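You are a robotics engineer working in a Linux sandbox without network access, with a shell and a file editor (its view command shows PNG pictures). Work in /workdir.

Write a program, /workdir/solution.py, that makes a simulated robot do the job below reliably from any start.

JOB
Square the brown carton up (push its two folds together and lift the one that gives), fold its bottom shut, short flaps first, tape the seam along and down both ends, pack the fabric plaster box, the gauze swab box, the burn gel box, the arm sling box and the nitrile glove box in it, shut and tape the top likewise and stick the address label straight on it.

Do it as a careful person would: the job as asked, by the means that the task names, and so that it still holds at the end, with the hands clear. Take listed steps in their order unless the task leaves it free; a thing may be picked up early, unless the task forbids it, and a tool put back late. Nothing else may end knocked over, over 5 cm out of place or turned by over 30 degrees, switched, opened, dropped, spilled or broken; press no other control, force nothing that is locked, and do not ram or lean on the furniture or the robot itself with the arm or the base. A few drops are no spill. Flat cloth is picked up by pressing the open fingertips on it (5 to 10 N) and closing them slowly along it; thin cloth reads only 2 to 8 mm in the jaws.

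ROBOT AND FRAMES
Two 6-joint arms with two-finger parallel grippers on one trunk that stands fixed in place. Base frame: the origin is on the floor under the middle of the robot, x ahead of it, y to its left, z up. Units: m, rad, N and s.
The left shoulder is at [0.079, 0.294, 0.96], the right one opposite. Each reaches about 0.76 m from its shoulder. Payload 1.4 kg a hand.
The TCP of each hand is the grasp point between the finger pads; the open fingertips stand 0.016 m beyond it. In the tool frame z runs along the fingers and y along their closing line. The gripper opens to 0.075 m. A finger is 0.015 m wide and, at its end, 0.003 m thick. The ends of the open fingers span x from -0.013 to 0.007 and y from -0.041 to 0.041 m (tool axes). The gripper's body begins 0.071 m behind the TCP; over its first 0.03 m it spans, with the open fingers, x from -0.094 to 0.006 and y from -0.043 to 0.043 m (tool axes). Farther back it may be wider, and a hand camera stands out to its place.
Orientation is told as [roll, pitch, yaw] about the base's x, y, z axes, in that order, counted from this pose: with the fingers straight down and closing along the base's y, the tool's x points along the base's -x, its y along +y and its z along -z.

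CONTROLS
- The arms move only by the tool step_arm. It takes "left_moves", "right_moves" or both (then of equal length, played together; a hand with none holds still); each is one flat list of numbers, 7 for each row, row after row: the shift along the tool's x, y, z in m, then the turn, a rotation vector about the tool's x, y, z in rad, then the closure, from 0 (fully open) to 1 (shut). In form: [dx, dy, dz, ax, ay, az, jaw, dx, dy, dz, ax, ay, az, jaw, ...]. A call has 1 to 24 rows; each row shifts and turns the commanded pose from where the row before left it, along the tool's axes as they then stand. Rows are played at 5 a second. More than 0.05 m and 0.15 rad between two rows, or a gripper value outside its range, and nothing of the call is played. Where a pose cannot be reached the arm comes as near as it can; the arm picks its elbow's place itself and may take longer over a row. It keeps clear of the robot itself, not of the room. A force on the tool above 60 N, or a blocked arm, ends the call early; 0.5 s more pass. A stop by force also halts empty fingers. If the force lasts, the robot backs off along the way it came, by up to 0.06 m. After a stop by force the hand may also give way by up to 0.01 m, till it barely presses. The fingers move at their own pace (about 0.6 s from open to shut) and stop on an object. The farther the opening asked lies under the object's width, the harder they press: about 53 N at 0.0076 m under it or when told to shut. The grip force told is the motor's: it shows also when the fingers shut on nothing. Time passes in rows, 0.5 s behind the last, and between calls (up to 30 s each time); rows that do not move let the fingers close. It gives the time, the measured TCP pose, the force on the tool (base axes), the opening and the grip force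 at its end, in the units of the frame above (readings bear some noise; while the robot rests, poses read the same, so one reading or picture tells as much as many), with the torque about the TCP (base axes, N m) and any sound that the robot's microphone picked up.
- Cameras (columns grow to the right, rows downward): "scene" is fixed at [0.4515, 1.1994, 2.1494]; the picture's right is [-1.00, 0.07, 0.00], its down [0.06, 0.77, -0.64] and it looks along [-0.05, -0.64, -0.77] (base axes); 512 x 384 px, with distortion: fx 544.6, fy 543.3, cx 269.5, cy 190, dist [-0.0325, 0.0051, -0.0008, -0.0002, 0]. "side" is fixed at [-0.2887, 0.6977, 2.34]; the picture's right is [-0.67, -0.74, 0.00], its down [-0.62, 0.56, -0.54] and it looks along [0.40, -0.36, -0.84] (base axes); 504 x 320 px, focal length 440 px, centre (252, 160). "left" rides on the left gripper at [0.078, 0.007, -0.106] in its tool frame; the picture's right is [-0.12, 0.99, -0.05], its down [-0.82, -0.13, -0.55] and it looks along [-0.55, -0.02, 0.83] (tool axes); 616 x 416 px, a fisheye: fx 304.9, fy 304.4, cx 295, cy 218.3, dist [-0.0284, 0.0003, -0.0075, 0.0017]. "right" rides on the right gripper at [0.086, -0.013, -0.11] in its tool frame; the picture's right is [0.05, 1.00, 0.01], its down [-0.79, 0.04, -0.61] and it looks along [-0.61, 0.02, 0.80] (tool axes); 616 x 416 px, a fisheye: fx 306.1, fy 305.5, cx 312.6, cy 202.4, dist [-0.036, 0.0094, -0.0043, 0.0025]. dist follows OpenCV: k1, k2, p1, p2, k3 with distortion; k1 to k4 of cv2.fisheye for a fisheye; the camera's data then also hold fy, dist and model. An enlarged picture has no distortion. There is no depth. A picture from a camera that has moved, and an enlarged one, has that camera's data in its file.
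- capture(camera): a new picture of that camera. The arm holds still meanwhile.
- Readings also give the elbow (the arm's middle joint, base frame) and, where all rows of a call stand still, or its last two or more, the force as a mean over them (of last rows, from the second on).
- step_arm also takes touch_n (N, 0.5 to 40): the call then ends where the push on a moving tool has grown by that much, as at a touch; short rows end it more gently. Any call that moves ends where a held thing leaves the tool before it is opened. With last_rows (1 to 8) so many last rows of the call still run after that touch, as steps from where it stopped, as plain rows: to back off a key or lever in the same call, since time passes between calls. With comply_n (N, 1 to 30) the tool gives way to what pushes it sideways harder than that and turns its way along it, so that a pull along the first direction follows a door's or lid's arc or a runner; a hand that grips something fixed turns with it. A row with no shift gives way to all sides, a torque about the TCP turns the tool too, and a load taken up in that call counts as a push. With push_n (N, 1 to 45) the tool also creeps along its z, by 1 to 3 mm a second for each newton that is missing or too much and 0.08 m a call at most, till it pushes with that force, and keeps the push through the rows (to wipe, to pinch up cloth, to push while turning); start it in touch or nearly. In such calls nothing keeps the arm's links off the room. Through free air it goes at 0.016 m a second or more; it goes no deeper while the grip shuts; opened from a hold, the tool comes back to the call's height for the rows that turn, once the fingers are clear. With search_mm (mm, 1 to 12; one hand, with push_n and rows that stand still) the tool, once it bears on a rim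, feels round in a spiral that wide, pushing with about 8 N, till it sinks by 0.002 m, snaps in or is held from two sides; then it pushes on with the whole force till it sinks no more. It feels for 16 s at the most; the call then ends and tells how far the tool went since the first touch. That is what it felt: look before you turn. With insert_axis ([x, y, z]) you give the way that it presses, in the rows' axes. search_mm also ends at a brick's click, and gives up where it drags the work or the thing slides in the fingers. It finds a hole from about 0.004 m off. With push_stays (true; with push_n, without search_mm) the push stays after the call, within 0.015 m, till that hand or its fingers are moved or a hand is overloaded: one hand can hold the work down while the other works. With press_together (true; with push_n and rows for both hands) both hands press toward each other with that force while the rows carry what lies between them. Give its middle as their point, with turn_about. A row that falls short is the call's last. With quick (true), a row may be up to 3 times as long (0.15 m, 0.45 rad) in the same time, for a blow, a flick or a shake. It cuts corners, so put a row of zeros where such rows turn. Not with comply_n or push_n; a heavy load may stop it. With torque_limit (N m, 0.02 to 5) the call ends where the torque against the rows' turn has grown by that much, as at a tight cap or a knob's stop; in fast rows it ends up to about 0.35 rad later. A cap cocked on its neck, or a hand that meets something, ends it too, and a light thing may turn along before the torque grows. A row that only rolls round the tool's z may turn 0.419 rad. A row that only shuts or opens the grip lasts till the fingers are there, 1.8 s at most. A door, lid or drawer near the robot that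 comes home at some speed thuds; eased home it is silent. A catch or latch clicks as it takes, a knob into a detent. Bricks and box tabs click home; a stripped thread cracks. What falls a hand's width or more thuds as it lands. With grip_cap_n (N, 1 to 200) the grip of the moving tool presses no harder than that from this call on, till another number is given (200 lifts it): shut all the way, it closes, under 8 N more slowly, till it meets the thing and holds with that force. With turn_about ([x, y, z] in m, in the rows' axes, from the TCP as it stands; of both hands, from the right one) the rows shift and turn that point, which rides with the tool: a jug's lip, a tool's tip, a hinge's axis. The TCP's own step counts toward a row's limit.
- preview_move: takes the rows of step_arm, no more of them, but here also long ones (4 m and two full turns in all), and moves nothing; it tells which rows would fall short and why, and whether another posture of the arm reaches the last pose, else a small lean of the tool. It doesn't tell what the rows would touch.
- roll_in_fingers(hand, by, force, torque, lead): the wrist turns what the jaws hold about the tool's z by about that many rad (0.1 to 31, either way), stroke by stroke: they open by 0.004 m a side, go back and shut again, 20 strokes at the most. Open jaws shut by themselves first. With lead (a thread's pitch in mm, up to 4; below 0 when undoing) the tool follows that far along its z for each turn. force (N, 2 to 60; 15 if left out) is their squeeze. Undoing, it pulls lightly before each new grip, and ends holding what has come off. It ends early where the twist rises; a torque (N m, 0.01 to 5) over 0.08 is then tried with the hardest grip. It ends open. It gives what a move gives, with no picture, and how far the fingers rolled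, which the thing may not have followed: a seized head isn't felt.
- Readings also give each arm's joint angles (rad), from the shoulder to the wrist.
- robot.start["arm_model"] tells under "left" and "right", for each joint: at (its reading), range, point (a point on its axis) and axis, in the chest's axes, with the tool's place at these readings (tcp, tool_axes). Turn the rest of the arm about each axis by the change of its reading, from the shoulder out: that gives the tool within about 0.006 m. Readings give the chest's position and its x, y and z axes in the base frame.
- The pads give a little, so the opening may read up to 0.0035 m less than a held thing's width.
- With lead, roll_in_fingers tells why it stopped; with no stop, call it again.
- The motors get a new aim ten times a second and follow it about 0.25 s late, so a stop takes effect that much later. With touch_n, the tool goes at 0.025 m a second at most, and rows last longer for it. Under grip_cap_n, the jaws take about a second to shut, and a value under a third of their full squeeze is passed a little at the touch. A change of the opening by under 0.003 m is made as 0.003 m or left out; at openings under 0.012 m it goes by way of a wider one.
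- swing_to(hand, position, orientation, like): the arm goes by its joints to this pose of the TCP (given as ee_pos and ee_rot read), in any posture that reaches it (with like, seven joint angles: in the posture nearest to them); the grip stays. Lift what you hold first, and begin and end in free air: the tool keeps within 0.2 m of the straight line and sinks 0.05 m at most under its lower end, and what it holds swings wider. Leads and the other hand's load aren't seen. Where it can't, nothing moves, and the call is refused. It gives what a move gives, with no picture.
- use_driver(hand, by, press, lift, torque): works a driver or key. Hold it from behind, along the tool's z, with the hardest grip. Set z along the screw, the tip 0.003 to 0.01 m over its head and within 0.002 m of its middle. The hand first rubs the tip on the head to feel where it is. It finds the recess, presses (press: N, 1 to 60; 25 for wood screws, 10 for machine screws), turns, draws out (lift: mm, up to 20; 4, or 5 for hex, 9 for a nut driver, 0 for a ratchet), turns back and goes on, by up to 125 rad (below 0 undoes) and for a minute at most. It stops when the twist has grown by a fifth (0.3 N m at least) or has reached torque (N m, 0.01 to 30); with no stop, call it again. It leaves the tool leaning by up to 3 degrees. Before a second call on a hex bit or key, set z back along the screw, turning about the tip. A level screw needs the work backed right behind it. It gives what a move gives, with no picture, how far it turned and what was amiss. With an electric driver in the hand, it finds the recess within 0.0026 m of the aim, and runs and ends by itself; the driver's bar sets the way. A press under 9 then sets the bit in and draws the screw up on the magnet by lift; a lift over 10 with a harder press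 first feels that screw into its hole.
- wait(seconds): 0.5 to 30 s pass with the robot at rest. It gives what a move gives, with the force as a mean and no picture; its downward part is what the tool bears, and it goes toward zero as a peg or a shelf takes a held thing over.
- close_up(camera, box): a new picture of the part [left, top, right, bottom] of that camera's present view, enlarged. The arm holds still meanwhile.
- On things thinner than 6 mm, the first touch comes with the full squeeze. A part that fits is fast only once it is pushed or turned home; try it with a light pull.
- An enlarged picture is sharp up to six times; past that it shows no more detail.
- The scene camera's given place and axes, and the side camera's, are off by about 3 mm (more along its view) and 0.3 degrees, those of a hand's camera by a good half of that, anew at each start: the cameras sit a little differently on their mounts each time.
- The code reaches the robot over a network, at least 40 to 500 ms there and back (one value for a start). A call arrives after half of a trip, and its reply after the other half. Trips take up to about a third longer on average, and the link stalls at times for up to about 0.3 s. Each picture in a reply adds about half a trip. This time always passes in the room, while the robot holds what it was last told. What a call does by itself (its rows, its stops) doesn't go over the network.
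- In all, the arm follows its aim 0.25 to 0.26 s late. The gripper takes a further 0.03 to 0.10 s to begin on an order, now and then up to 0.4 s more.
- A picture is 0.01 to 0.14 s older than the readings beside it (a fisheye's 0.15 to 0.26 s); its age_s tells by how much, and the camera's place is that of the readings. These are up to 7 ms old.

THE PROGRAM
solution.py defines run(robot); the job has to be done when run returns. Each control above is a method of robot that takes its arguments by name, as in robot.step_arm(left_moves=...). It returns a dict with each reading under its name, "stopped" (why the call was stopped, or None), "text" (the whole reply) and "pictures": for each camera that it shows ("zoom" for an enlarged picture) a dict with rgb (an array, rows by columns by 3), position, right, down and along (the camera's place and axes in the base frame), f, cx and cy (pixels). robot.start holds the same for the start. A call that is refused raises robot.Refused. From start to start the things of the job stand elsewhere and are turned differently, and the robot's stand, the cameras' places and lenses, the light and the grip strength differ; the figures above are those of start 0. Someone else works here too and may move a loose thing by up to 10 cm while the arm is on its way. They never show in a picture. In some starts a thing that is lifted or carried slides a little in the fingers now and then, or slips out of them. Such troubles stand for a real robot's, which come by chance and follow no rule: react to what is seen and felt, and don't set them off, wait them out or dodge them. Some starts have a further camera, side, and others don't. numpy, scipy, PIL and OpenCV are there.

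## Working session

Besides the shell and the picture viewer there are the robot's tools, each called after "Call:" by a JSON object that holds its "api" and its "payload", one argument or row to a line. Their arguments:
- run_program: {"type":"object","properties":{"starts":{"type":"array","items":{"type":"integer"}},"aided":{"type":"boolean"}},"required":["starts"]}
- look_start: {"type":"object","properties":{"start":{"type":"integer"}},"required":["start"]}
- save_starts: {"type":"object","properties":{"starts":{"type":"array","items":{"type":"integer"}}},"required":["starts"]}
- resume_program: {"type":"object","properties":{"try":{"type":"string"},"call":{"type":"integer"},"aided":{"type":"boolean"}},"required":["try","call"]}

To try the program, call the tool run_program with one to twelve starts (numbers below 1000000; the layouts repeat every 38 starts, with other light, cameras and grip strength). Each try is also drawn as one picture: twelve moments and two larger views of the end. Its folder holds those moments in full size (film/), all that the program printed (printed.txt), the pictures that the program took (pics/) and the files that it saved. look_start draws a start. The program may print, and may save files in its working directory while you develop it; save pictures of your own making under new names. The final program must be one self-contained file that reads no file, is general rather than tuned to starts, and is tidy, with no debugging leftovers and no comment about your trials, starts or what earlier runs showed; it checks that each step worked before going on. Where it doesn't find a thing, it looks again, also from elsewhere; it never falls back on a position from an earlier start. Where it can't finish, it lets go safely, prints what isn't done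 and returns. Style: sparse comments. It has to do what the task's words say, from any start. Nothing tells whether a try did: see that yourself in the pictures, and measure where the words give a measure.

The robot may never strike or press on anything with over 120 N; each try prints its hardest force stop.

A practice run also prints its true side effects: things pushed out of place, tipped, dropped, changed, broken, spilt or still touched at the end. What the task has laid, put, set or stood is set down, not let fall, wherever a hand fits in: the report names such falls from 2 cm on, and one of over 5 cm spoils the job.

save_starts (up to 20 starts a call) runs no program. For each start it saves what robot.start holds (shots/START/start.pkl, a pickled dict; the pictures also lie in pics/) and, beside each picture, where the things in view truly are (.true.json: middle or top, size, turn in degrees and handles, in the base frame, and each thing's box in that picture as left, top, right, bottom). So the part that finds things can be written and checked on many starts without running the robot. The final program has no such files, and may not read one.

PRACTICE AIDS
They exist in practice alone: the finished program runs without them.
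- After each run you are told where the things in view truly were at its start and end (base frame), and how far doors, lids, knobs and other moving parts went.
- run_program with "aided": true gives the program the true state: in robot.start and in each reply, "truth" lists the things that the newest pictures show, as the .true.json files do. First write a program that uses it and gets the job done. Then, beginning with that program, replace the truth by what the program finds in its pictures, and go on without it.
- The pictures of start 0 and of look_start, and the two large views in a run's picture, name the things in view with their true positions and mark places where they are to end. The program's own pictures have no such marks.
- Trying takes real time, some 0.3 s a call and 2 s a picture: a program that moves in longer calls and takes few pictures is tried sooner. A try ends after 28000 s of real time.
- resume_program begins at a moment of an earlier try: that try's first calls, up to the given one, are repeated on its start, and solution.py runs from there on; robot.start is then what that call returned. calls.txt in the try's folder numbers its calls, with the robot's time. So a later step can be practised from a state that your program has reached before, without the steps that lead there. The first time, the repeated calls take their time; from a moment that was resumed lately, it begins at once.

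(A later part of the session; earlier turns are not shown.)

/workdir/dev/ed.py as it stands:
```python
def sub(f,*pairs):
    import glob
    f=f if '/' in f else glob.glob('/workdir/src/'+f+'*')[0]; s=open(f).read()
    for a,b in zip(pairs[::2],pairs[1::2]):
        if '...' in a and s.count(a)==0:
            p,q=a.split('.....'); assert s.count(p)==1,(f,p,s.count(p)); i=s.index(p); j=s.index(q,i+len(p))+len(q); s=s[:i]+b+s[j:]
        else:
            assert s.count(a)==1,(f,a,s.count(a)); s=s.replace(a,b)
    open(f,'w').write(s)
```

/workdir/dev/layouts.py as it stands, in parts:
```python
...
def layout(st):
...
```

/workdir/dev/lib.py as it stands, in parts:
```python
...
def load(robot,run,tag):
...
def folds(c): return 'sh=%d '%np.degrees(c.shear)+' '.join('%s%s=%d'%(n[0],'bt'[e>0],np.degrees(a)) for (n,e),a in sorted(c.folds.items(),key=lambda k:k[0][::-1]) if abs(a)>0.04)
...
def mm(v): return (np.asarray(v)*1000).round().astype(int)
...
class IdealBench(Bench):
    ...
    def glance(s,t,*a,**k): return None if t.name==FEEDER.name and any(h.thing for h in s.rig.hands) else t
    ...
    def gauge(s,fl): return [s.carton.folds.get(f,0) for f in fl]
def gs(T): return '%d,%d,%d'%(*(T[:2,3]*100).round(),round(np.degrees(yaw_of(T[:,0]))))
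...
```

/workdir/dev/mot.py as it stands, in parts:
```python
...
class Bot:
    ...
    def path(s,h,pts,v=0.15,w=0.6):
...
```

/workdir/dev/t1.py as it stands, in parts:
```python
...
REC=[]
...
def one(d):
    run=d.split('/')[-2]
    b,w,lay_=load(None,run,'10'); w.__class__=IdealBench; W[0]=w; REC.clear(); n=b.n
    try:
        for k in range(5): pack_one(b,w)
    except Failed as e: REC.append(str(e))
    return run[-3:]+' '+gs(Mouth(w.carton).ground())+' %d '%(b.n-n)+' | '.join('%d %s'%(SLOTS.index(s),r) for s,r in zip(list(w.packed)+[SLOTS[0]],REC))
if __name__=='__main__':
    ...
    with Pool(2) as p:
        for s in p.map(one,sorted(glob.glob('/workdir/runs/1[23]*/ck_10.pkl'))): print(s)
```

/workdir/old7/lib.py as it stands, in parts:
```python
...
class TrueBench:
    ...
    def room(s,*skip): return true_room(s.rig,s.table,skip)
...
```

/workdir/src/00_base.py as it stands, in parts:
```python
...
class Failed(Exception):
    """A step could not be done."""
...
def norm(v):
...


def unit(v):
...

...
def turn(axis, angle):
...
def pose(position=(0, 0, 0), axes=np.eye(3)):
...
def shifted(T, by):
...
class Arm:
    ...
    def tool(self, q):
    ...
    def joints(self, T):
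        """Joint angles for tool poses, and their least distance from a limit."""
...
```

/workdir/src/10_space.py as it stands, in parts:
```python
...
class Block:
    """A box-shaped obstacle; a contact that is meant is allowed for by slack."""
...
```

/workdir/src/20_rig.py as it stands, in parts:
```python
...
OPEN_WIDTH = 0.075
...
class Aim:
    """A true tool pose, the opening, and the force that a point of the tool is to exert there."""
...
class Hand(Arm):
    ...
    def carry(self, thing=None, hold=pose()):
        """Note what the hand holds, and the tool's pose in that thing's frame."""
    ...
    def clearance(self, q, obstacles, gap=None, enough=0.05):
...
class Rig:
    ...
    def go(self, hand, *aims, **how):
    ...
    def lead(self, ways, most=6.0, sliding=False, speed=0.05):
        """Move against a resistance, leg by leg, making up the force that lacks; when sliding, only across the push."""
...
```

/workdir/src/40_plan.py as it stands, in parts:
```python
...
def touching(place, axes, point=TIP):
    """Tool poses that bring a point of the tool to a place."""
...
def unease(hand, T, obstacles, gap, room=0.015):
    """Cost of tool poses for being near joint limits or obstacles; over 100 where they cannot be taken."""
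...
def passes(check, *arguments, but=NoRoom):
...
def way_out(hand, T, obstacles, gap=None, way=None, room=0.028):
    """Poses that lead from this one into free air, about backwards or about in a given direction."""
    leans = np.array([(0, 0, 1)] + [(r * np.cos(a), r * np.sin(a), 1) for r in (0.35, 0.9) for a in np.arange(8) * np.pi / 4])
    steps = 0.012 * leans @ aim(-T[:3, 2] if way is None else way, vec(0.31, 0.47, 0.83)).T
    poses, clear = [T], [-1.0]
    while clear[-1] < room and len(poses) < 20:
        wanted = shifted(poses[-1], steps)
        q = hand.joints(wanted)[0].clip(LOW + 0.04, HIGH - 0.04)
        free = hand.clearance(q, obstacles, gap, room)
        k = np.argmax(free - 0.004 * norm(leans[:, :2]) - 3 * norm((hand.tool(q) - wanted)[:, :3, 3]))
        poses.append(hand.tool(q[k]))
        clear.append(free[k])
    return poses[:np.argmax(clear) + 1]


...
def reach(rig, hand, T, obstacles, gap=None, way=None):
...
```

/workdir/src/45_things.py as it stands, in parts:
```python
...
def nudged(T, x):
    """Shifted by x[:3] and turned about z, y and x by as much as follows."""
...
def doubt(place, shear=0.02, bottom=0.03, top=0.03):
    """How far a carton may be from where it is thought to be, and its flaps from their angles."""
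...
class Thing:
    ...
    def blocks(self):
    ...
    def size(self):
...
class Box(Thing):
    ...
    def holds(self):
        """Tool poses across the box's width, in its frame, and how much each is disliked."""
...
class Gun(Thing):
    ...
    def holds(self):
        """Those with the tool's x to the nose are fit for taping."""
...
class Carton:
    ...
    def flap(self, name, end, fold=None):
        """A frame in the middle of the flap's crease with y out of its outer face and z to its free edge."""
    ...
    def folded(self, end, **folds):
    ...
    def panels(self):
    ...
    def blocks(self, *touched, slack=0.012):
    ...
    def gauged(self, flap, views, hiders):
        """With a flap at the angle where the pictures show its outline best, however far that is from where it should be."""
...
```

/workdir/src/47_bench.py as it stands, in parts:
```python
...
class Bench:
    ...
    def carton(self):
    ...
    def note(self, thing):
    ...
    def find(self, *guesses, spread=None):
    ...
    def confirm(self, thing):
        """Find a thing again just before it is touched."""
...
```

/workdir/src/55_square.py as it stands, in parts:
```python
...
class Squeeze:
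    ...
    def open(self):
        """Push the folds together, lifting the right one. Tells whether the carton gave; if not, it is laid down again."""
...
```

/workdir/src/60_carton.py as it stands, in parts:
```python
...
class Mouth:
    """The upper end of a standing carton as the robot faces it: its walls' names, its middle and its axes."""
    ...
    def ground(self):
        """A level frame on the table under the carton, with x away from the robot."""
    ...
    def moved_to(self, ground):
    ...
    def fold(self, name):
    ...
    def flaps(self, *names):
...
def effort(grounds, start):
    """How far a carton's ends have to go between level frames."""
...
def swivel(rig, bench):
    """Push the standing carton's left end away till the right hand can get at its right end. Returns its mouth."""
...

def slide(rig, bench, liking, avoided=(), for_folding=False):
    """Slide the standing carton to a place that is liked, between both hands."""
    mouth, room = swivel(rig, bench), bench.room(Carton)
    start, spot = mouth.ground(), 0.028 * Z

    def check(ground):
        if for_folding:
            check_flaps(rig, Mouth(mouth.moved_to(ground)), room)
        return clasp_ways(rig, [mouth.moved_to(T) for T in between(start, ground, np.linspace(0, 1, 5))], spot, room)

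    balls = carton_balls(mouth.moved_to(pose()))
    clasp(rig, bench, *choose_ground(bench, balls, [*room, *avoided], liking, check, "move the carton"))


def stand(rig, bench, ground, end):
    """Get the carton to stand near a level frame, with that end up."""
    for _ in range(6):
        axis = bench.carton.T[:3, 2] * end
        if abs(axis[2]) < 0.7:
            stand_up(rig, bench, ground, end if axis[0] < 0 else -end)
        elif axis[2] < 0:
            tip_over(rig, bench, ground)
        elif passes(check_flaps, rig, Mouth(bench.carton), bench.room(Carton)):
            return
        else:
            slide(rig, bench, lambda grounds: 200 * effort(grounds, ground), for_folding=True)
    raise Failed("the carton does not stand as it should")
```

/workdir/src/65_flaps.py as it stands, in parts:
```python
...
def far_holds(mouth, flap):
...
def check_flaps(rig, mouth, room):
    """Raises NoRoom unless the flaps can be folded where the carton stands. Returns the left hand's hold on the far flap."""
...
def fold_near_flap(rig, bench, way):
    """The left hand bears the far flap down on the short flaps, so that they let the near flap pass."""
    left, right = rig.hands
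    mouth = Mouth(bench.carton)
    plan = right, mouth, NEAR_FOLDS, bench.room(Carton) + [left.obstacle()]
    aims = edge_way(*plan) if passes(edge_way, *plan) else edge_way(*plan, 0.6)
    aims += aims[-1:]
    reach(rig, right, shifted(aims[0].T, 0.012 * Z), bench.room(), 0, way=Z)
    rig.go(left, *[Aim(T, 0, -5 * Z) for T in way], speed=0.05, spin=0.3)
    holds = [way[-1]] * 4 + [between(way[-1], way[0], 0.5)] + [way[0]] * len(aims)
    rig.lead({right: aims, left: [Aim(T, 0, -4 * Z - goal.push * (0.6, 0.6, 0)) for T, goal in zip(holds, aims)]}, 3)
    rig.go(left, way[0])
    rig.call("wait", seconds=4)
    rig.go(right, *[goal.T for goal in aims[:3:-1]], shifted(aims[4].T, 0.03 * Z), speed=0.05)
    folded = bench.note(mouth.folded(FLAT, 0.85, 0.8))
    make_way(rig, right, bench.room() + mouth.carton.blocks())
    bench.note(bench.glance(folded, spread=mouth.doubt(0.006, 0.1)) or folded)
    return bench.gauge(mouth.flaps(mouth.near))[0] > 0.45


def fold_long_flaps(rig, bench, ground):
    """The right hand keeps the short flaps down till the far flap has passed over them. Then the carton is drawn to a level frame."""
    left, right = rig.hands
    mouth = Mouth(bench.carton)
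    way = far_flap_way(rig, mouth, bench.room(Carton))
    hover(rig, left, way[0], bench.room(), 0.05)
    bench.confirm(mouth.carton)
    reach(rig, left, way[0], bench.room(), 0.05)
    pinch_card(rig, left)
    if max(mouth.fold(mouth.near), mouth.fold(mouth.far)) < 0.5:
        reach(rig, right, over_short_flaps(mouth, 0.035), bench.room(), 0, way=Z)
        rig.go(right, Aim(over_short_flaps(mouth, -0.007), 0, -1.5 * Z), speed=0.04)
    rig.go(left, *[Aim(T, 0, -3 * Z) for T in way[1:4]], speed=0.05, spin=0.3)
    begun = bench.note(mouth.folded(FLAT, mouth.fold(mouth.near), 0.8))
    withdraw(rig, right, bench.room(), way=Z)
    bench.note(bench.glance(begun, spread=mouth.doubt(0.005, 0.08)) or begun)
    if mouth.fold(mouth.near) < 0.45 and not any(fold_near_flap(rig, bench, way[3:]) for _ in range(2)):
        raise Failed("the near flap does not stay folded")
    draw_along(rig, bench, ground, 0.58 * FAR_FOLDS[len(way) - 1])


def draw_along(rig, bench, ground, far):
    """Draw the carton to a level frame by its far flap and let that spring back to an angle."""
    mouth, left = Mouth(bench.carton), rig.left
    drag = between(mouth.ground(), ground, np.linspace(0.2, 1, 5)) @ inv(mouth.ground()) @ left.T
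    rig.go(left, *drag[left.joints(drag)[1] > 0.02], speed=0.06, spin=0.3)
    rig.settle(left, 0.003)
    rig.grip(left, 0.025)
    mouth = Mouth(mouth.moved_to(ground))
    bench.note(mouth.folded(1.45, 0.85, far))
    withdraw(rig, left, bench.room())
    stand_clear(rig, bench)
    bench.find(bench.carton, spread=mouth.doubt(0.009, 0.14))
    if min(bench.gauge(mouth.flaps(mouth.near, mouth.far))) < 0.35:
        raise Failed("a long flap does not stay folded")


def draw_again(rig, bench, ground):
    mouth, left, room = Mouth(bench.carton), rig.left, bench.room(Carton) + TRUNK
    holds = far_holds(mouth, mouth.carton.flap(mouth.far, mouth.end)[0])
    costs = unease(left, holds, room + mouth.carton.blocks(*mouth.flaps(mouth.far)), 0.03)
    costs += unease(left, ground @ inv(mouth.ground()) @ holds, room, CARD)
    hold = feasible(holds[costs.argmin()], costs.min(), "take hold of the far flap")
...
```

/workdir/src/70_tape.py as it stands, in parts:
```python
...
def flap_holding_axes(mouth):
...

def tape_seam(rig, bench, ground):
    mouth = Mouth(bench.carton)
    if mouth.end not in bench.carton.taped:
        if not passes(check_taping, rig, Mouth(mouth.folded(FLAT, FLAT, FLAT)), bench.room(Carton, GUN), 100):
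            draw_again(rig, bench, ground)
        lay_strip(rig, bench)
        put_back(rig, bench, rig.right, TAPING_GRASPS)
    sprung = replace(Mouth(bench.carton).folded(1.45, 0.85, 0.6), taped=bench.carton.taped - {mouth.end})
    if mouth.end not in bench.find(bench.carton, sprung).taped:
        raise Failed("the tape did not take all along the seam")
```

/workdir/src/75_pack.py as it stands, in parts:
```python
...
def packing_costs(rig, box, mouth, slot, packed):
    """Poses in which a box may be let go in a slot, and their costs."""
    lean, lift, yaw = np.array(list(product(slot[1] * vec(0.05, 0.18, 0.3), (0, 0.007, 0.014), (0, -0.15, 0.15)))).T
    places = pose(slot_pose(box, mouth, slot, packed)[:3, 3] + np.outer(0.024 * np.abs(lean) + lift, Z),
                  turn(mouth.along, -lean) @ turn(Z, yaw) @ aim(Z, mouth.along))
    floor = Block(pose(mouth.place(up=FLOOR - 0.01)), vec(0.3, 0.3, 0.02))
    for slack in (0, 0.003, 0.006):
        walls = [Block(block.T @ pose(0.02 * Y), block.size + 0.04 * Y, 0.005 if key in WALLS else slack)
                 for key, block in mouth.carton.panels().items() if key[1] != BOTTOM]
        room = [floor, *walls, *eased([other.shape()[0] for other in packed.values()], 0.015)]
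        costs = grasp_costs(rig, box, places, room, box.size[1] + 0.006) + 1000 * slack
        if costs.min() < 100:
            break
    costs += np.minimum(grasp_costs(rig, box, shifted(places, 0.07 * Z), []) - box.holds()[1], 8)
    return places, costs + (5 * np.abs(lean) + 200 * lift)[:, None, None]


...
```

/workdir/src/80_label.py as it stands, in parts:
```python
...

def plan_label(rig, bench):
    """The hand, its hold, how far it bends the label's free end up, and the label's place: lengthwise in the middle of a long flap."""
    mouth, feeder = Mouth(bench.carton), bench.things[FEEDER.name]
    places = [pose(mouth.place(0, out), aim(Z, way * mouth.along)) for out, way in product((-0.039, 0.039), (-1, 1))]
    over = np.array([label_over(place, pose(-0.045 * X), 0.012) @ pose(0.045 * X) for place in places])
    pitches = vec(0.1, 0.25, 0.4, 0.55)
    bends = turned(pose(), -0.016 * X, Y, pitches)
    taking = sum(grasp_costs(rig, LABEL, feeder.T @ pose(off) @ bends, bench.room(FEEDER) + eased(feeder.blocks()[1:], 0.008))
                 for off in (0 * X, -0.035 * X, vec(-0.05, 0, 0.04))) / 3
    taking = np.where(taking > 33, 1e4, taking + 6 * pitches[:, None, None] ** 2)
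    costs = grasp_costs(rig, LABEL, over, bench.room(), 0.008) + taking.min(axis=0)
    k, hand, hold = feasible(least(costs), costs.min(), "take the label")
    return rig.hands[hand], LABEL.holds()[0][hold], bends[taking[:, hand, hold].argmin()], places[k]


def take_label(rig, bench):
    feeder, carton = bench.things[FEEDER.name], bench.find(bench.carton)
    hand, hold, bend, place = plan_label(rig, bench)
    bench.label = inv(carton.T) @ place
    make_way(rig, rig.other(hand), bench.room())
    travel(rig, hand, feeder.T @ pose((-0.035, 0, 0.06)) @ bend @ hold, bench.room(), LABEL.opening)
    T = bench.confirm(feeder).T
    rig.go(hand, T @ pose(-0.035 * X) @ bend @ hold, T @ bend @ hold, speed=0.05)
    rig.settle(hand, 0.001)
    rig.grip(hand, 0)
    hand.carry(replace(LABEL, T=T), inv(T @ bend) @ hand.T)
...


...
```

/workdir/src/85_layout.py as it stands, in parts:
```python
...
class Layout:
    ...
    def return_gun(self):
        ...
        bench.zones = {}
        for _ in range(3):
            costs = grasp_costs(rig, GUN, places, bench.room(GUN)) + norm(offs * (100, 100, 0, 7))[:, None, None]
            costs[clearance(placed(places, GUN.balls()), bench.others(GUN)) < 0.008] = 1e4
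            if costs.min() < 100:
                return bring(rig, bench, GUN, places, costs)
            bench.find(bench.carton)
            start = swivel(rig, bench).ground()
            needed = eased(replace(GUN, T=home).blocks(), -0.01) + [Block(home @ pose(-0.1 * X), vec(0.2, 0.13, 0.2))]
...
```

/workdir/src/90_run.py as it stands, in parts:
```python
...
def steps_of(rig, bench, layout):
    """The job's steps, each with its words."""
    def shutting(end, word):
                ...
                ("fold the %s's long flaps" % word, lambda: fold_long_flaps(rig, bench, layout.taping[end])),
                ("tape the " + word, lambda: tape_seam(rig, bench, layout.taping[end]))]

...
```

```bash
cd /workdir && cat > dev/t2.py <<'E'
from ed import *
sub('40','''        q = hand.joints(wanted)[0].clip(LOW + 0.04, HIGH - 0.04)
        free = hand.clearance(q, obstacles, gap, room)
        k = np.argmax(free - 0.004 * norm(leans[:, :2]) - 3 * norm((hand.tool(q) - wanted)[:, :3, 3]))
''','''        for _ in range(3):
            q = hand.joints(wanted)[0].clip(LOW + 0.04, HIGH - 0.04)
            wanted[:, :3, :3] = hand.tool(q)[:, :3, :3]
        free = hand.clearance(q, obstacles, gap, room)
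        turning, short = norm((wanted - poses[-1])[:, :3, 2]), norm((hand.tool(q) - wanted)[:, :3, 3])
        k = np.argmax(free - 0.004 * norm(leans[:, :2]) - 0.04 * turning - 3 * short)
''')
E
dev/py t2.py; sed -i "s/zip(list(w.packed)+\[SLOTS\[0\]\],REC))/zip(list(w.packed)+[SLOTS[0]],REC[::2]))/; s#runs/1\[23\]\*/ck_10.pkl'))#runs/1[23]*/ck_10.pkl'))[1::2]#" dev/t1.py; time dev/py t1.py
```

```text
129 51,-2,39 152 1 l ga 6/16 | 0 l ar 7/6 | 2 r bu 1/20 | 4 r ni 23/24 | 3 r fa 10/5
131 41,-18,10 175 2 r fa 4/20 | 0 l ni -8/36 | 1 r ga 6/18 | 4 r ar 16/28 | 3 l bu 11/12
134 46,-8,39 194 2 r ni 5/9 | 0 l fa 6/6 | 1 l ga 7/16 | 3 l bu 13/7 | 4 r ar 18/18
146 42,-11,32 152 2 r bu 1/14 | 1 l ga 6/15 | 0 l ar 7/10 | 4 r ni 21/23 | 3 l fa 9/8
148 41,-6,30 219 2 r ga 16/16 | 0 l ar 6/10 | 1 l ni 9/10 | 4 r bu 24/24 | 3 l fa 9/12
150 46,-4,33 174 2 r bu 5/10 | 0 l fa 2/22 | 1 l ga 7/21 | 4 r ni 23/22 | 3 l ar 9/11
181 47,-2,45 200 2 r ar 0/24 | 0 l fa 6/14 | 1 l ga 5/20 | 4 r bu 24/26 | 3 l ni 12/12
real	2m28.843s
user	4m28.035s
sys	0m0.625s
```

```bash
cd /workdir && cat > dev/t3.py <<'E'
from lib import *
b,w,lay_=load(None,'129_start131' if glob.glob('/workdir/runs/129_start131') else '12*_start131','10'); m=Mouth(w.carton); box=w.things['nitrile glove box']
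P,C=packing_costs(b,box,m,SLOTS[0],{}); print(C.min(axis=(0,2)), folds(w.carton))
for g in np.argsort(C[:,0].min(axis=0))[:8:2]:
    k=C[:,0,g].argmin(); hand=b.left; hold=box.holds()[0][g]; hand.carry(box,hold); hand.gap=box.size[1]
    p=way_out(hand,P[k]@hold,w.room()+TRUNK,None,Z); q,mg=hand.joints(np.array(p))
    print(g,k,C[k,0,g].round(1),'margin',mg.min().round(2),*mm(at(inv(m.ground()),np.array(p)[::4,:3,3])))
    for key,x in w.carton.panels().items():
        c=hand.clearance(q,[x],None,.05)
        if key[1]==TOP and c.min()<0.004: print('  ',key,mm(c))
    print('   trunk',mm(hand.clearance(q,TRUNK,None,.05)).min(),'own',mm(hand.clearance(q,[],None,.05)).min())
print(m.near,m.far,m.left,m.right)
E
dev/py t3.py
```

```text
[  3.906 106.797] sh=88 bb=90 fb=90 lb=90 rb=90
74 11 3.9 margin 0.0 [-22 -70  39] [-15 -76  88] [-15 -76 136] [-19 -67 183]
   trunk 22 own 50
63 0 15.0 margin 0.0 [-26 -59  37] [-30 -60  85] [-35 -56 133] [-36 -41 181]
   ('back', 1) [ 3  3  2  2 -1  0  3 -1 -5 -5 -4  0 11 21 30]
   ('left', 1) [17 11  5  2 -1 -1 -4 -4 -5 -8 -6 -1  7 18 30]
   trunk 12 own 50
50 1 110.2 margin 0.0 [-26 -48  37] [-26 -63  85] [-26 -63 133] [-30 -63 181] [-37 -49 229]
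   ('left', 1) [ 2 16 18 10  4  3  3  3  3  3  2  2  4  8 14 23 34]
   trunk 30 own 50
73 26 114.7 margin 0.02 [-20 -70  56] [-13 -73 104] [-10 -75 152] [-10 -75 200]
   ('left', 1) [-7  5 17 15 12 15 15 15 15 15 15 15 17 23 30]
   trunk 34 own 50
back front left right
```

```bash
cd /workdir && cat > dev/t2.py <<'E'
from ed import *
sub('40','''        for _ in range(3):
            q = hand.joints(wanted).....- 3 * short)
''','''        q = hand.joints(wanted)[0].clip(LOW + 0.04, HIGH - 0.04)
        free = hand.clearance(q, obstacles, gap, room)
        k = np.argmax(free - 0.004 * norm(leans[:, :2]) - 3 * norm((hand.tool(q) - wanted)[:, :3, 3]))
''')
sub('75','box.holds()[1], 8)','box.holds()[1], HANDY)')
E
dev/py t2.py; cat > dev/t3.py <<'E'
from lib import *
b,w,lay_=load(None,'132_start147','18'); m=Mouth(w.carton); f=w.things[FEEDER.name]
print(gs(m.ground()),gs(lay_.taping[1]),gs(lay_.folding[1]),'carton in feeder frame',mm(at(inv(f.T),m.middle)))
c0=w.carton
for dyaw in (0,-.3,-.6):
  for dx in (0.04,0,-0.04):
    print(dyaw,dx,*[int(passes(plan_label,b,(w.note(m.moved_to(nudged(m.ground(),vec(dx,dy,0,dyaw)))),w)[1])) for dy in (0.04,0,-0.03,-0.06,-0.1,-0.15)])
b,w,lay_=load(None,'132_start144','7'); m=Mouth(w.carton)
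for d in ((0,0,0,0),(-.01,-.012,0,.02),(-.02,0.01,0,.08)):
  for near,far in ((31,38),(36,48),(45,35)):
    c=Mouth(m.moved_to(nudged(m.ground(),vec(*d)))).folded(1.5,rad(near),rad(far)); mouth=Mouth(c); left=b.left; room=w.room(Carton)+TRUNK
    holds=far_holds(mouth,mouth.carton.flap(mouth.far,mouth.end)[0])
    A1=unease(left,holds,room+mouth.carton.blocks(*mouth.flaps(mouth.far)),0.03); A2=unease(left,lay_.taping[-1]@inv(mouth.ground())@holds,room,CARD)
    print(gs(mouth.ground()),near,far,A1.min().round(),A2.min().round(),(A1+A2).min().round(),unease(left,holds,room,0.03).min().round(),passes(check_taping,b,Mouth(mouth.folded(FLAT,FLAT,FLAT)),w.room(Carton,GUN),100))
print(gs(Mouth(pickle.load(open('/workdir/runs/132_start144/fit/409.pkl','rb'))[-1]).ground()))
E
dev/py t3.py
```

```text
43,6,72 43,7,70 44,0,45 carton in feeder frame [-222   -2   32]
0 0.04 0 0 0 0 1 1
0 0 0 0 0 1 1 1
0 -0.04 0 0 0 1 1 1
-0.3 0.04 0 0 0 0 1 1
-0.3 0 0 0 0 1 1 1
-0.3 -0.04 0 0 1 1 1 1
-0.6 0.04 0 0 0 0 0 1
-0.6 0 0 0 0 0 1 1
-0.6 -0.04 0 0 1 1 1 1
36,-16,51 31 38 0.0 0.0 0.0 0.0 True
36,-16,51 36 48 0.0 0.0 0.0 0.0 True
36,-16,51 45 35 0.0 0.0 0.0 0.0 True
35,-17,52 31 38 0.0 0.0 0.0 0.0 True
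35,-17,52 36 48 0.0 0.0 0.0 0.0 True
35,-17,52 45 35 0.0 0.0 0.0 0.0 True
34,-15,55 31 38 0.0 0.0 0.0 0.0 False
34,-15,55 36 48 0.0 0.0 0.0 0.0 False
34,-15,55 45 35 0.0 0.0 0.0 0.0 False
48,4,44
```

```bash
cd /workdir && for d in runs/12[3-9]_* runs/13[0-9]_*; do s=$(grep -h "GAUGE fold_short\|GAUGE fold_near\|GAUGE draw_along" $d/log.txt 2>/dev/null| sed -E 's/^[0-9]+ GAUGE (f)old_(.)[a-z_]*:[0-9]+/\2:/; s/^[0-9]+ GAUGE draw_along:[0-9]+/d:/; s/ [a-z]{2}=-?[0-9]+\(([-0-9?]*)\)/ \1/g' | tr '\n' ' '); [ -n "$s" ] && echo "${d#runs/} $(grep -h '^layout' $d/log.txt | cut -d' ' -f2,4) $s"; done
```

```text
125_start119 36,-1,55 40,-8,25 s: 82? 83? n: 45 d: 45 39? 
129_start123 35,-17,25 35,-1,45 s: 84 93? n: 42 d: 42 39? s: 70? 66? n: 43 d: 43 29? 
129_start129 48,3,35 49,-1,40 s: 34? 43 s: 85? 80? n: 51 d: 50? 39? s: 55? 79? n: 38 d: 38? 34? 
129_start130 43,3,40 43,-1,50 s: 89? 79? n: 52 d: 52? 39? s: 81? 68? n: 47 d: 47? 29? 
129_start131 36,-3,50 41,-17,10 s: 88? 82? n: 26 d: 26 38? d: 32 33? s: 69? 80 n: 50 d: 50 39? 
129_start133 33,-19,25 36,-6,25 s: 98 98? n: 49 d: 49 39? s: 67? 81 n: 19 n: 47 d: 47 30? 
129_start134 43,2,40 46,-8,40 s: 80? 84? n: 51 d: 51? 39? s: 86? 65? n: 48 d: 48? 35? 
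132_start144 36,-16,25 36,-5,35 s: 44 48 s: 84 81 n: 31 d: 31 39 
132_start145 46,3,35 48,-5,40 s: 88? 81? n: 51 d: 51? 39? s: 88? 65? n: 50 d: 50? 34? 
132_start146 41,-6,45 43,-11,30 s: 92? 92? n: 49 d: 49? 40? s: 70? 82? n: 48 d: 48? 30? 
132_start147 43,-6,40 44,0,45 s: 88? 79? n: 49 d: 49? 39? s: 75? 69? n: 49 d: 49? 29? 
132_start148 41,-1,40 43,-5,30 s: 90? 83? n: 51 d: 51? 38? s: 66? 87? n: 7 n: 51 d: 51? 30? 
132_start149 51,-3,25 52,-1,25 s: 92? 94? n: 52 d: 52? 39? s: 85? 64? n: 49 d: 49? 34? 
132_start150 48,-3,30 48,-3,35 s: 84? 85? n: 51 d: 51? 40? s: 81? 65? n: 51 d: 51? 35? 
132_start151 36,2,50 44,-16,25 s: 82? 78? n: 0 n: 52 d: 52 31? s: 64? 87 n: 48 d: 48 39? 
132_start181 44,7,40 48,-1,45 s: 89? 83? n: 52 d: 52? 34? s: 42? 1? s: 27? 1? s: 24 1? s: 26? 1? s: 26 1? 
```

```bash
cd /workdir && cat > dev/t3.py <<'E'
from lib import *
for d in sorted(glob.glob('/workdir/runs/1[123][0-9]_*')):
    if not os.path.exists(d+'/log.txt'): continue
    s=''
    for l in open(d+'/log.txt'):
        if re.match(r'\d+ (SEE|MISS) carton hold_long',l) and os.path.exists(d+'/fit/%s.pkl'%l.split()[0]):
            views,gs_,sp,oth,f=pickle.load(open(d+'/fit/%s.pkl'%l.split()[0],'rb')); m=Mouth(f)
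            try: s+=' | %s %s'%(l.split()[1][0],' '.join('%d'%np.degrees(f.gauged(fl,views,oth+TRUNK).folds[fl]) for fl in m.flaps(m.near,m.far)))+''.join(' '+x for x in re.findall(r'[bf][bt]=\d+',l.split('ERR')[1] if 'ERR' in l else ''))
            except Exception as e: s+=' x'
    if s: print(d[14:],s)
E
dev/py t3.py
```

```text
112_start111  | S 90 89 | S 90 89
112_start78  | S 89 89 | S 89 90 | S 90 90 | S 90 89
112_start80  | S 89 89
112_start82  | S 90 90 | S 89 77 | M 97 27 ft=24
112_start87  | S 89 89 | S 89 89 | M 89 89
117_start114  | S 90 89 | S 90 89
117_start117  | S 90 89 | S 90 89
117_start121  | S 89 89 | S 89 89
117_start124  | S 90 89 | S 90 89 | S 89 89 | S 89 89
117_start126  | S 89 89 | S 89 77
117_start127  | S 90 89 | S 90 89 | S 90 89
117_start128  | S 90 89 | S 90 89
125_start119  | S 90 89
129_start123  | S 83 89
129_start129  | S 90 89 | S 90 89
129_start130  | S 90 89 | S 89 89
129_start131  | M 90 97 fb=38 bb=32 | S 90 90 | S 89 89
129_start133  | S 90 89 | S 89 89
129_start134  | S 90 89 | S 89 89
132_start144  | S 37 89 bb=36
132_start145  | S 90 89 | S 90 89
132_start146  | S 90 89 | S 90 89
132_start147  | S 90 89 | S 90 89
132_start148  | S 89 90 | S 90 89
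132_start149  | S 89 89 | S 89 90
132_start150  | S 89 90 | S 83 90 | S 89 89
132_start151  | S 90 90 | S 90 89 | S 90 89
132_start181  | S 90 89
```

```bash
cd /workdir && cat > dev/t2.py <<'E'
from ed import *
sub('65','''    return bench.gauge(mouth.flaps(mouth.near))[0] > 0.45
''','''    bench.gauge(mouth.flaps(mouth.near))
''','''    if mouth.fold(mouth.near) < 0.45 and not any(fold_near_flap(rig, bench, way[3:]) for _ in range(2)):
''','''    for _ in range(3):
        if Mouth(bench.carton).fold(mouth.near) < 0.62:
            fold_near_flap(rig, bench, way[3:])
    if Mouth(bench.carton).fold(mouth.near) < 0.45:
''')
sub('70','''    mouth, left = Mouth(bench.carton), rig.left
    aims = []
.....or shut))
''','''    mouth, left = Mouth(bench.carton), rig.left
    flaps, aims = mouth.flaps(mouth.near, mouth.far), []
    for share, radius in ((0, FLAP), *product((*np.linspace(0, 1, 7), 1), [0.053])):
        near, far = (at(mouth.carton.flap(*flap, share * FLAT + (1 - share) * mouth.carton.folds[flap])[0], (0, CARD / 2, radius))
                     for flap in flaps)
        axes = turn(mouth.along, (near - far)[2] / max(norm(far - near), 0.07)) @ flap_holding_axes(mouth)
        aims.append(Aim(touching((near + far) / 2 + 0.04 * mouth.along, axes), min(OPEN_WIDTH, norm(far - near)), -PIN * (0.1 + 0.9 * share) * Z))
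    above = Aim(shifted(aims.pop(0).T, 0.01 * Z), OPEN_WIDTH)
    reach(rig, left, above.T, bench.room(), OPEN_WIDTH, way=Z)
    seen = bench.confirm(mouth.carton).T @ inv(mouth.carton.T)
    above, *aims = (replace(goal, T=seen @ goal.T) for goal in (above, *aims))
    rig.lead({left: [above, *aims]}, 4, True)
    shut = Mouth(bench.carton).folded(FLAT, FLAT, FLAT)
    bench.note(bench.glance(shut, bench.carton, spread=mouth.doubt(0.005, 0.02)) or shut)
    if min(bench.gauge(flaps)) < 1.1:
        rig.go(left, *[Aim(goal.T, goal.gap) for goal in aims[::-1]], above, speed=0.04)
        raise Failed("a long flap is not held down")
    return Mouth(bench.note(Mouth(bench.carton).folded(FLAT, FLAT, FLAT)))
''','''        if not passes(check_taping, rig, Mouth(mouth.folded(FLAT, FLAT, FLAT)), bench.room(Carton, GUN), 100):
            draw_again(rig, bench, ground)
''','''        if not (passes(check_taping, rig, Mouth(mouth.folded(FLAT, FLAT, FLAT)), bench.room(Carton, GUN), 100)
                or passes(draw_again, rig, bench, ground)):
            slide(rig, bench, lambda grounds: 100 * effort(grounds, by_way_of))
            draw_again(rig, bench, ground)
''','def tape_seam(rig, bench, ground):','def tape_seam(rig, bench, ground, by_way_of):')
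sub('90','tape_seam(rig, bench, layout.taping[end])','tape_seam(rig, bench, layout.taping[end], layout.folding[end])')
sub('60','''def slide(rig, bench, liking, avoided=(), for_folding=False):
    """Slide the standing carton to a place that is liked, between both hands."""''','''def slide(rig, bench, liking, avoided=(), check_mouth=None):
    """Slide the standing carton to a place that is liked, between both hands."""''','''        if for_folding:
            check_flaps(rig, Mouth(mouth.moved_to(ground)), room)
''','''        if check_mouth:
            check_mouth(Mouth(mouth.moved_to(ground)))
''','''for_folding=True)''','''(), partial(check_flaps, rig, room=bench.room(Carton)))''')
sub('80','def plan_label(rig, bench):','def plan_label(rig, bench, mouth):','''    mouth, feeder = Mouth(bench.carton), bench.things[FEEDER.name]
''','''    feeder, room = bench.things[FEEDER.name], bench.room(Carton, FEEDER) + mouth.carton.blocks()
''','bench.room(FEEDER) + eased','room + eased','over, bench.room(), 0.008)','over, room + feeder.blocks(), 0.008)','''    feeder, carton = bench.things[FEEDER.name], bench.find(bench.carton)
    hand, hold, bend, place = plan_label(rig, bench)
    bench.label = inv(carton.T) @ place
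''','''    feeder, plan = bench.things[FEEDER.name], partial(plan_label, rig, bench)
    if not passes(plan, Mouth(bench.find(bench.carton))):
        start = swivel(rig, bench).ground()
        slide(rig, bench, lambda grounds: 25 * effort(grounds, start), [before_feeder(bench)], plan)
    hand, hold, bend, place = plan(Mouth(bench.carton))
    bench.label = inv(bench.carton.T) @ place
''','''def plan_label(''','''def before_feeder(bench):
    """The room that a hand needs to take the label."""
    return Block(bench.things[FEEDER.name].T @ pose(-0.16 * X), vec(0.22, 0.04, 0.1))


def plan_label(''')
E
dev/py t2.py; sed -n '/^class Rig/,$p' src/20_rig.py
```

```text
class Rig:
    """The robot, moved in true coordinates."""

    def __init__(self, robot):
        self.robot, self.heard = robot, ""
        self.left, self.right = self.hands = [Hand(name, robot.start) for name in ("left", "right")]
        self.fixed = {name: View(name, data) for name, data in robot.start["pictures"].items()
                      if name in ("scene", "side")}
        grey = np.vstack([hand.balls(hand.q) for hand in self.hands])
        grey = grey[grey[:, 3] > 0.009, :3]
        for view in (*self.fixed.values(), self.left.lens, self.right.lens):
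            if view.sees(grey).sum() > 10:
                view.cast = np.median(view.tones_at(view.pixels(grey[view.sees(grey)])), axis=0) * (0, 1, 1)

    def other(self, hand):
        return self.right if hand is self.left else self.left

    def call(self, name, **arguments):
        reply = getattr(self.robot, name)(**arguments)
        for hand in self.hands:
            if hand.name + "_ee_pos" in reply:
                hand.read(reply)
        self.heard += " " + str(reply.get("heard", ""))
        return reply

    def hears(self, sound):
        """Whether the sound came since this was last asked."""
        heard, self.heard = self.heard, ""
        return sound in heard

    def move(self, ways, speed=0.15, spin=0.55, rest=0, **options):
        """Move hands along their lists of aims, leg by leg together."""
        ways = {hand: [a if isinstance(a, Aim) else Aim(a) for a in way] for hand, way in ways.items()}
        legs = max(map(len, ways.values()))
        counts = np.ones(legs + rest, int)
        for hand, way in ways.items():
            way += way[-1:] * (len(counts) - len(way))
            for k, (a, b) in enumerate(zip([hand.goal] + way, way)):
                far, angle = apart(a.T, b.T)
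                counts[k] = max(counts[k], np.ceil(5 * max(far / speed, angle / spin, norm(b.push - a.push) / 8) - 1e-6))
        rows = {hand: rows_of(hand.goal, way, counts) for hand, way in ways.items()}
        orders = {hand: hand.orders(rows[hand]) for hand in ways}
        steps = []
        for k in range(counts.sum()):
            spans = {hand: (orders[hand][k - 1] if k else hand.order, orders[hand][k]) for hand in ways}
            parts = int(max(np.max(vec(*apart(*span)) / (0.049, 0.148)) for span in spans.values())) + 1
            steps += [{hand: (between(*spans[hand], (i + 1) / parts), rows[hand][k]) for hand in ways}
                      for i in range(parts)]
        for first in range(0, len(steps), MOST_ROWS):
            played = self.play(steps[first:first + MOST_ROWS], options)
            for hand in ways:
                if hand.emptied:
                    raise Failed("the %s has slipped out of the fingers" % hand.thing.name)
            if played is not None:
                return self.move({hand: [step[hand][1] for step in steps[first + played:]] for hand in ways}, speed, spin, **options)

    def play(self, steps, options):
        """Send rows. A row that falls short is the last one. After a false alarm, returns how many were played whole."""
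        steps = [{hand: (hand.order, hand.goal) for hand in steps[0]}] + steps
        gripped = {hand: hand.gap for hand in steps[0] if hand.goal.gap == 0 and hand.gap > 0.001}
        moves = {hand.name + "_moves": [float(x) for step in steps[1:] for x in hand.row(*step[hand])] for hand in steps[0]}
        reply = self.call("step_arm", **moves, **options)
        for name, row, short in re.findall(r"(left|right) hand out of reach\D*(\d+)(?:.*short by ([\d.]+) m)?", reply["text"]):
            for hand, (order, goal) in steps[int(row)].items():
                if hand.name == name:
                    last, before = steps[int(row) - 1][hand]
                    share = min(1, float(short or 0) / (apart(order, last)[0] + 1e-6))
                    hand.order, hand.goal = between(order, last, share), replace(goal, T=between(goal.T, before.T, share))
                    hand.adrift = True
                elif hand.order is steps[-1][hand][0]:
                    hand.order, hand.goal = order, goal
        if reply["stopped"]:
            k = np.argmin([sum(np.dot(apart(hand.T, goal.T), (1, 0.1)) + abs(hand.gap - goal.gap) for hand, (_, goal) in step.items())
                           for step in steps])
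            for hand, (_, goal) in steps[k].items():
                hand.halt(goal.gap)
            if "held thing" not in reply["stopped"] or any(hand.gap < 0.6 * gap for hand, gap in gripped.items()):
                raise Failed("a move was stopped: %s" % reply["stopped"])
            return min(k, len(steps) - 2)
        if any(apart(hand.order, order)[0] > 0.012 for hand, (order, _) in steps[-1].items()):
            raise Balked("a pose was out of reach")
        return None

    def go(self, hand, *aims, **how):
        self.move({hand: aims}, **how)

    def lead(self, ways, most=6.0, sliding=False, speed=0.05):
        """Move against a resistance, leg by leg, making up the force that lacks; when sliding, only across the push."""
        extra = {hand: np.zeros(3) for hand in ways}
        for aims in zip(*ways.values()):
            for hand, goal in zip(ways, aims):
                extra[hand] -= sliding * unit(goal.push) * (extra[hand] @ unit(goal.push))
                extra[hand] *= most / max(norm(extra[hand]), most)
            self.move({hand: [replace(goal, push=goal.push + extra[hand])] for hand, goal in zip(ways, aims)}, speed)
            for hand in ways:
                extra[hand] += 0.8 * hand.lacking()

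    def grip(self, hand, gap, force=200):
        if gap > hand.gap:
            self.go(hand, replace(hand.goal, gap=gap), rest=1)
        self.go(hand, replace(hand.goal, gap=gap), rest=3 if force == 200 else 7, grip_cap_n=force)
        return hand.gap

    def grip_gently(self, hand, width):
        """Close on something frail by one least step of the jaws, from ever nearer, till it is held. A capped grip overshoots."""
        end = width - 0.0005
        for enough in np.linspace(3.4, 2.4, 7):
            self.go(hand, *[replace(hand.goal, gap=end + more) for more in (0.015, 0.015, JAW_STEP)], rest=2)
            end = hand.gap - JAW_STEP
            self.go(hand, replace(hand.goal, gap=end + 0.0008), rest=2)
            if hand.squeeze > enough:
                return hand.gap
            end -= (4.6 - hand.squeeze) / 3500
        return 0.0

    def settle(self, hand, within=0.0015, point=TIP):
        """Take out what is left of the error, in free air."""
        for _ in range(3):
            if not within < norm(at(hand.T, point) - at(hand.goal.T, point)) < 0.018:
                break
            miss = hand.joints(hand.goal.T)[0] - hand.true_q
            short = miss * hand.heading > 0
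            hand.trim += np.clip(miss, -0.05, 0.05) * (short | (np.abs(miss) > hand.stiction))
            hand.heading = np.where(~short & (np.abs(miss) > 0.003), 0.6 * np.sign(miss), hand.heading)
            self.go(hand, hand.goal, rest=1)

    def swing(self, hand, T):
        """Go by the joints; this also makes the commanded pose known again."""
        hand.trim = np.zeros(6)
        goal = Aim(T, hand.goal.gap)
        order = hand.orders([goal])[0]
        angles = Rotation.from_matrix(order[:3, :3] @ DOWN).as_euler("xyz")
        try:
            reply = self.call("swing_to", hand=hand.name, position=(order[:3, 3] - hand.shift).tolist(),
                              orientation=angles.tolist())
        except self.robot.Refused:
            return False
        if reply["stopped"]:
            hand.halt(goal.gap)
            return False
        hand.order, hand.goal, hand.adrift = order, goal, False
        return True

    def camera(self, name):
        """The named camera's lens at its present, true pose."""
        for hand in self.hands:
            hand.lens.T = hand.T @ hand.mount
        camera = self.fixed.get(name) or getattr(self, name).lens
        camera.arms = [hand.obstacle() for hand in self.hands]
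        return camera

    def look(self, name, points=None):
        """A whole picture, or an enlarged one of the part that holds the points (None if out of view)."""
        camera = self.camera(name)
        if points is None:
            view = View(name, self.call("capture", camera=name)["pictures"][name])
        else:
            pixels = camera.pixels(points)
            low, high = np.maximum(pixels.min(axis=0) - 3, 0), np.minimum(pixels.max(axis=0) + 3, camera.size)
            if np.any(high - low < 12):
                return None
            try:
                reply = self.call("close_up", camera=name, box=[int(x) for x in (*low, *high)])
            except self.robot.Refused:
                return None
            view = View(name, reply["pictures"]["zoom"])
        view.T, view.cast, view.arms = camera.T, camera.cast, camera.arms
        return view
```

```bash
cd /workdir && cat > dev/t2.py <<'E'
from ed import *
sub('70','''    for share, radius in ((0, FLAP).....0.01 * Z), OPEN_WIDTH)
''','''
    def spots(share, radius=0.053):
        frames = [mouth.carton.flap(*flap, share * FLAT + (1 - share) * mouth.carton.folds[flap])[0] for flap in flaps]
        return np.array([at(T, (0, CARD / 2, radius)) for T in frames])

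    for share in (*np.linspace(0, 1, 7), 1):
        near, far = spots(share)
        axes = turn(mouth.along, np.arcsin(unit(near - far)[2])) @ flap_holding_axes(mouth)
        aims.append(Aim(touching((near + far) / 2 + 0.04 * mouth.along, axes), min(OPEN_WIDTH, norm(far - near)), -PIN * (0.1 + 0.9 * share) * Z))
    above = Aim(shifted(aims[0].T, np.mean(spots(0, FLAP) - spots(0), axis=0) + 0.01 * Z), OPEN_WIDTH)
''')
sub('80','''def before_feeder(bench):.....def plan_label(''','def plan_label(','[before_feeder(bench)], plan','(), plan')
E
dev/py t2.py; cat > dev/t3.py <<'E'
from lib import *
b,w,lay_=load(None,'132_start147','18'); w.__class__=IdealBench
for k,(words,step) in list(enumerate(steps_of(b,w,lay_)))[18:]: step(); print(k,b.n,gs(Mouth(w.carton).ground()),*NOTES)
b,w,lay_=load(None,'132_start144','7'); w.__class__=IdealBench
w.note(pickle.load(open('/workdir/runs/132_start144/fit/409.pkl','rb'))[-1])
for k,(words,step) in list(enumerate(steps_of(b,w,lay_)))[7:8]: step(); print(k,b.n,gs(Mouth(w.carton).ground()),*NOTES)
E
dev/py t3.py; for s in 150 151; do grep -v " SQ " runs/132_start$s/log.txt | grep -B4 -A3 "gives way" | cut -c1-180; done
```

```text
18 935 44,-1,55
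19 948 44,-1,55
20 966 44,-1,55
21 987 44,-1,55
22 988 44,-1,55
Traceback (most recent call last):
  File "/workdir/dev/t3.py", line 6, in <module>
    for k,(words,step) in list(enumerate(steps_of(b,w,lay_)))[7:8]: step(); print(k,b.n,gs(Mouth(w.carton).ground()),*NOTES)
  File "/workdir/src/90_run.py", line 10, in <lambda>
    ("tape the " + word, lambda: tape_seam(rig, bench, layout.taping[end], layout.folding[end]))]
  File "/workdir/src/70_tape.py", line 208, in tape_seam
    draw_again(rig, bench, ground)
  File "/workdir/src/65_flaps.py", line 178, in draw_again
    hold = feasible(holds[costs.argmin()], costs.min(), "take hold of the far flap")
  File "/workdir/src/40_plan.py", line 83, in feasible
    raise NoRoom("there is no room to " + what)
lib.NoRoom: there is no room to take hold of the far flap
325 roll 0 True 5 calls off [ 4 -2  0]
335 roll 1 True 6 calls off [ 4 -2 -3]
357 roll 1 True 19 calls off [ 4 -2  2]
370 SOUND snap
371 TROUBLE the carton gives way to the roller press:105<roll:114<lay_strip:185<tape_seam:197<persist:29
381 SEE tape gu see_held:194<lay:77 sc 63/89 d -1,1,0/0 ERR [-4 -3 -4]/0 tilt1
397 SEE carton review:202 scsi 43/68 d -7,-2,-1/-1 sh=87 bb=83 fb=88 lb=89 rb=89
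399 GAUGE review:204 fb=88(90?) rb=89(90?) bb=83(90?) lb=89(90?)
457 SEE tape gu see_held:194<lay_strip:171 sc 28/89 d -1,-1,1/0 ERR [ 1 -1  5]/4 tilt90
464 SEE carton confirm:179<hold_long_flaps:148 scsi 53/75 d 0,0,0/0 sh=88 bb=52 fb=29 lb=85 rb=88 ERR -4,1,-1/0 sh88 
474 SEE carton hold_long_flaps:151<lay_strip:172 scsi 53/87 d -3,-6,0/1 sh=88 bb=90 fb=90 lb=90 rb=90 ERR -4,1,-1/0 sh88 
483 roll 0 True 7 calls off [ 8 -5  0]
490 TROUBLE the carton gives way to the roller press:105<roll:114<lay_strip:179<tape_seam:197<persist:29
497 SOUND snap
498 MISS tape gu see_held:194<lay:77  0/0 d 0,0,0/0 
512 SEE carton review:202 scsi 51/83 d 0,0,0/0 sh=88 bb=90 fb=89 lb=90 rb=89 ERR -4,0,-1/0 sh88 
```

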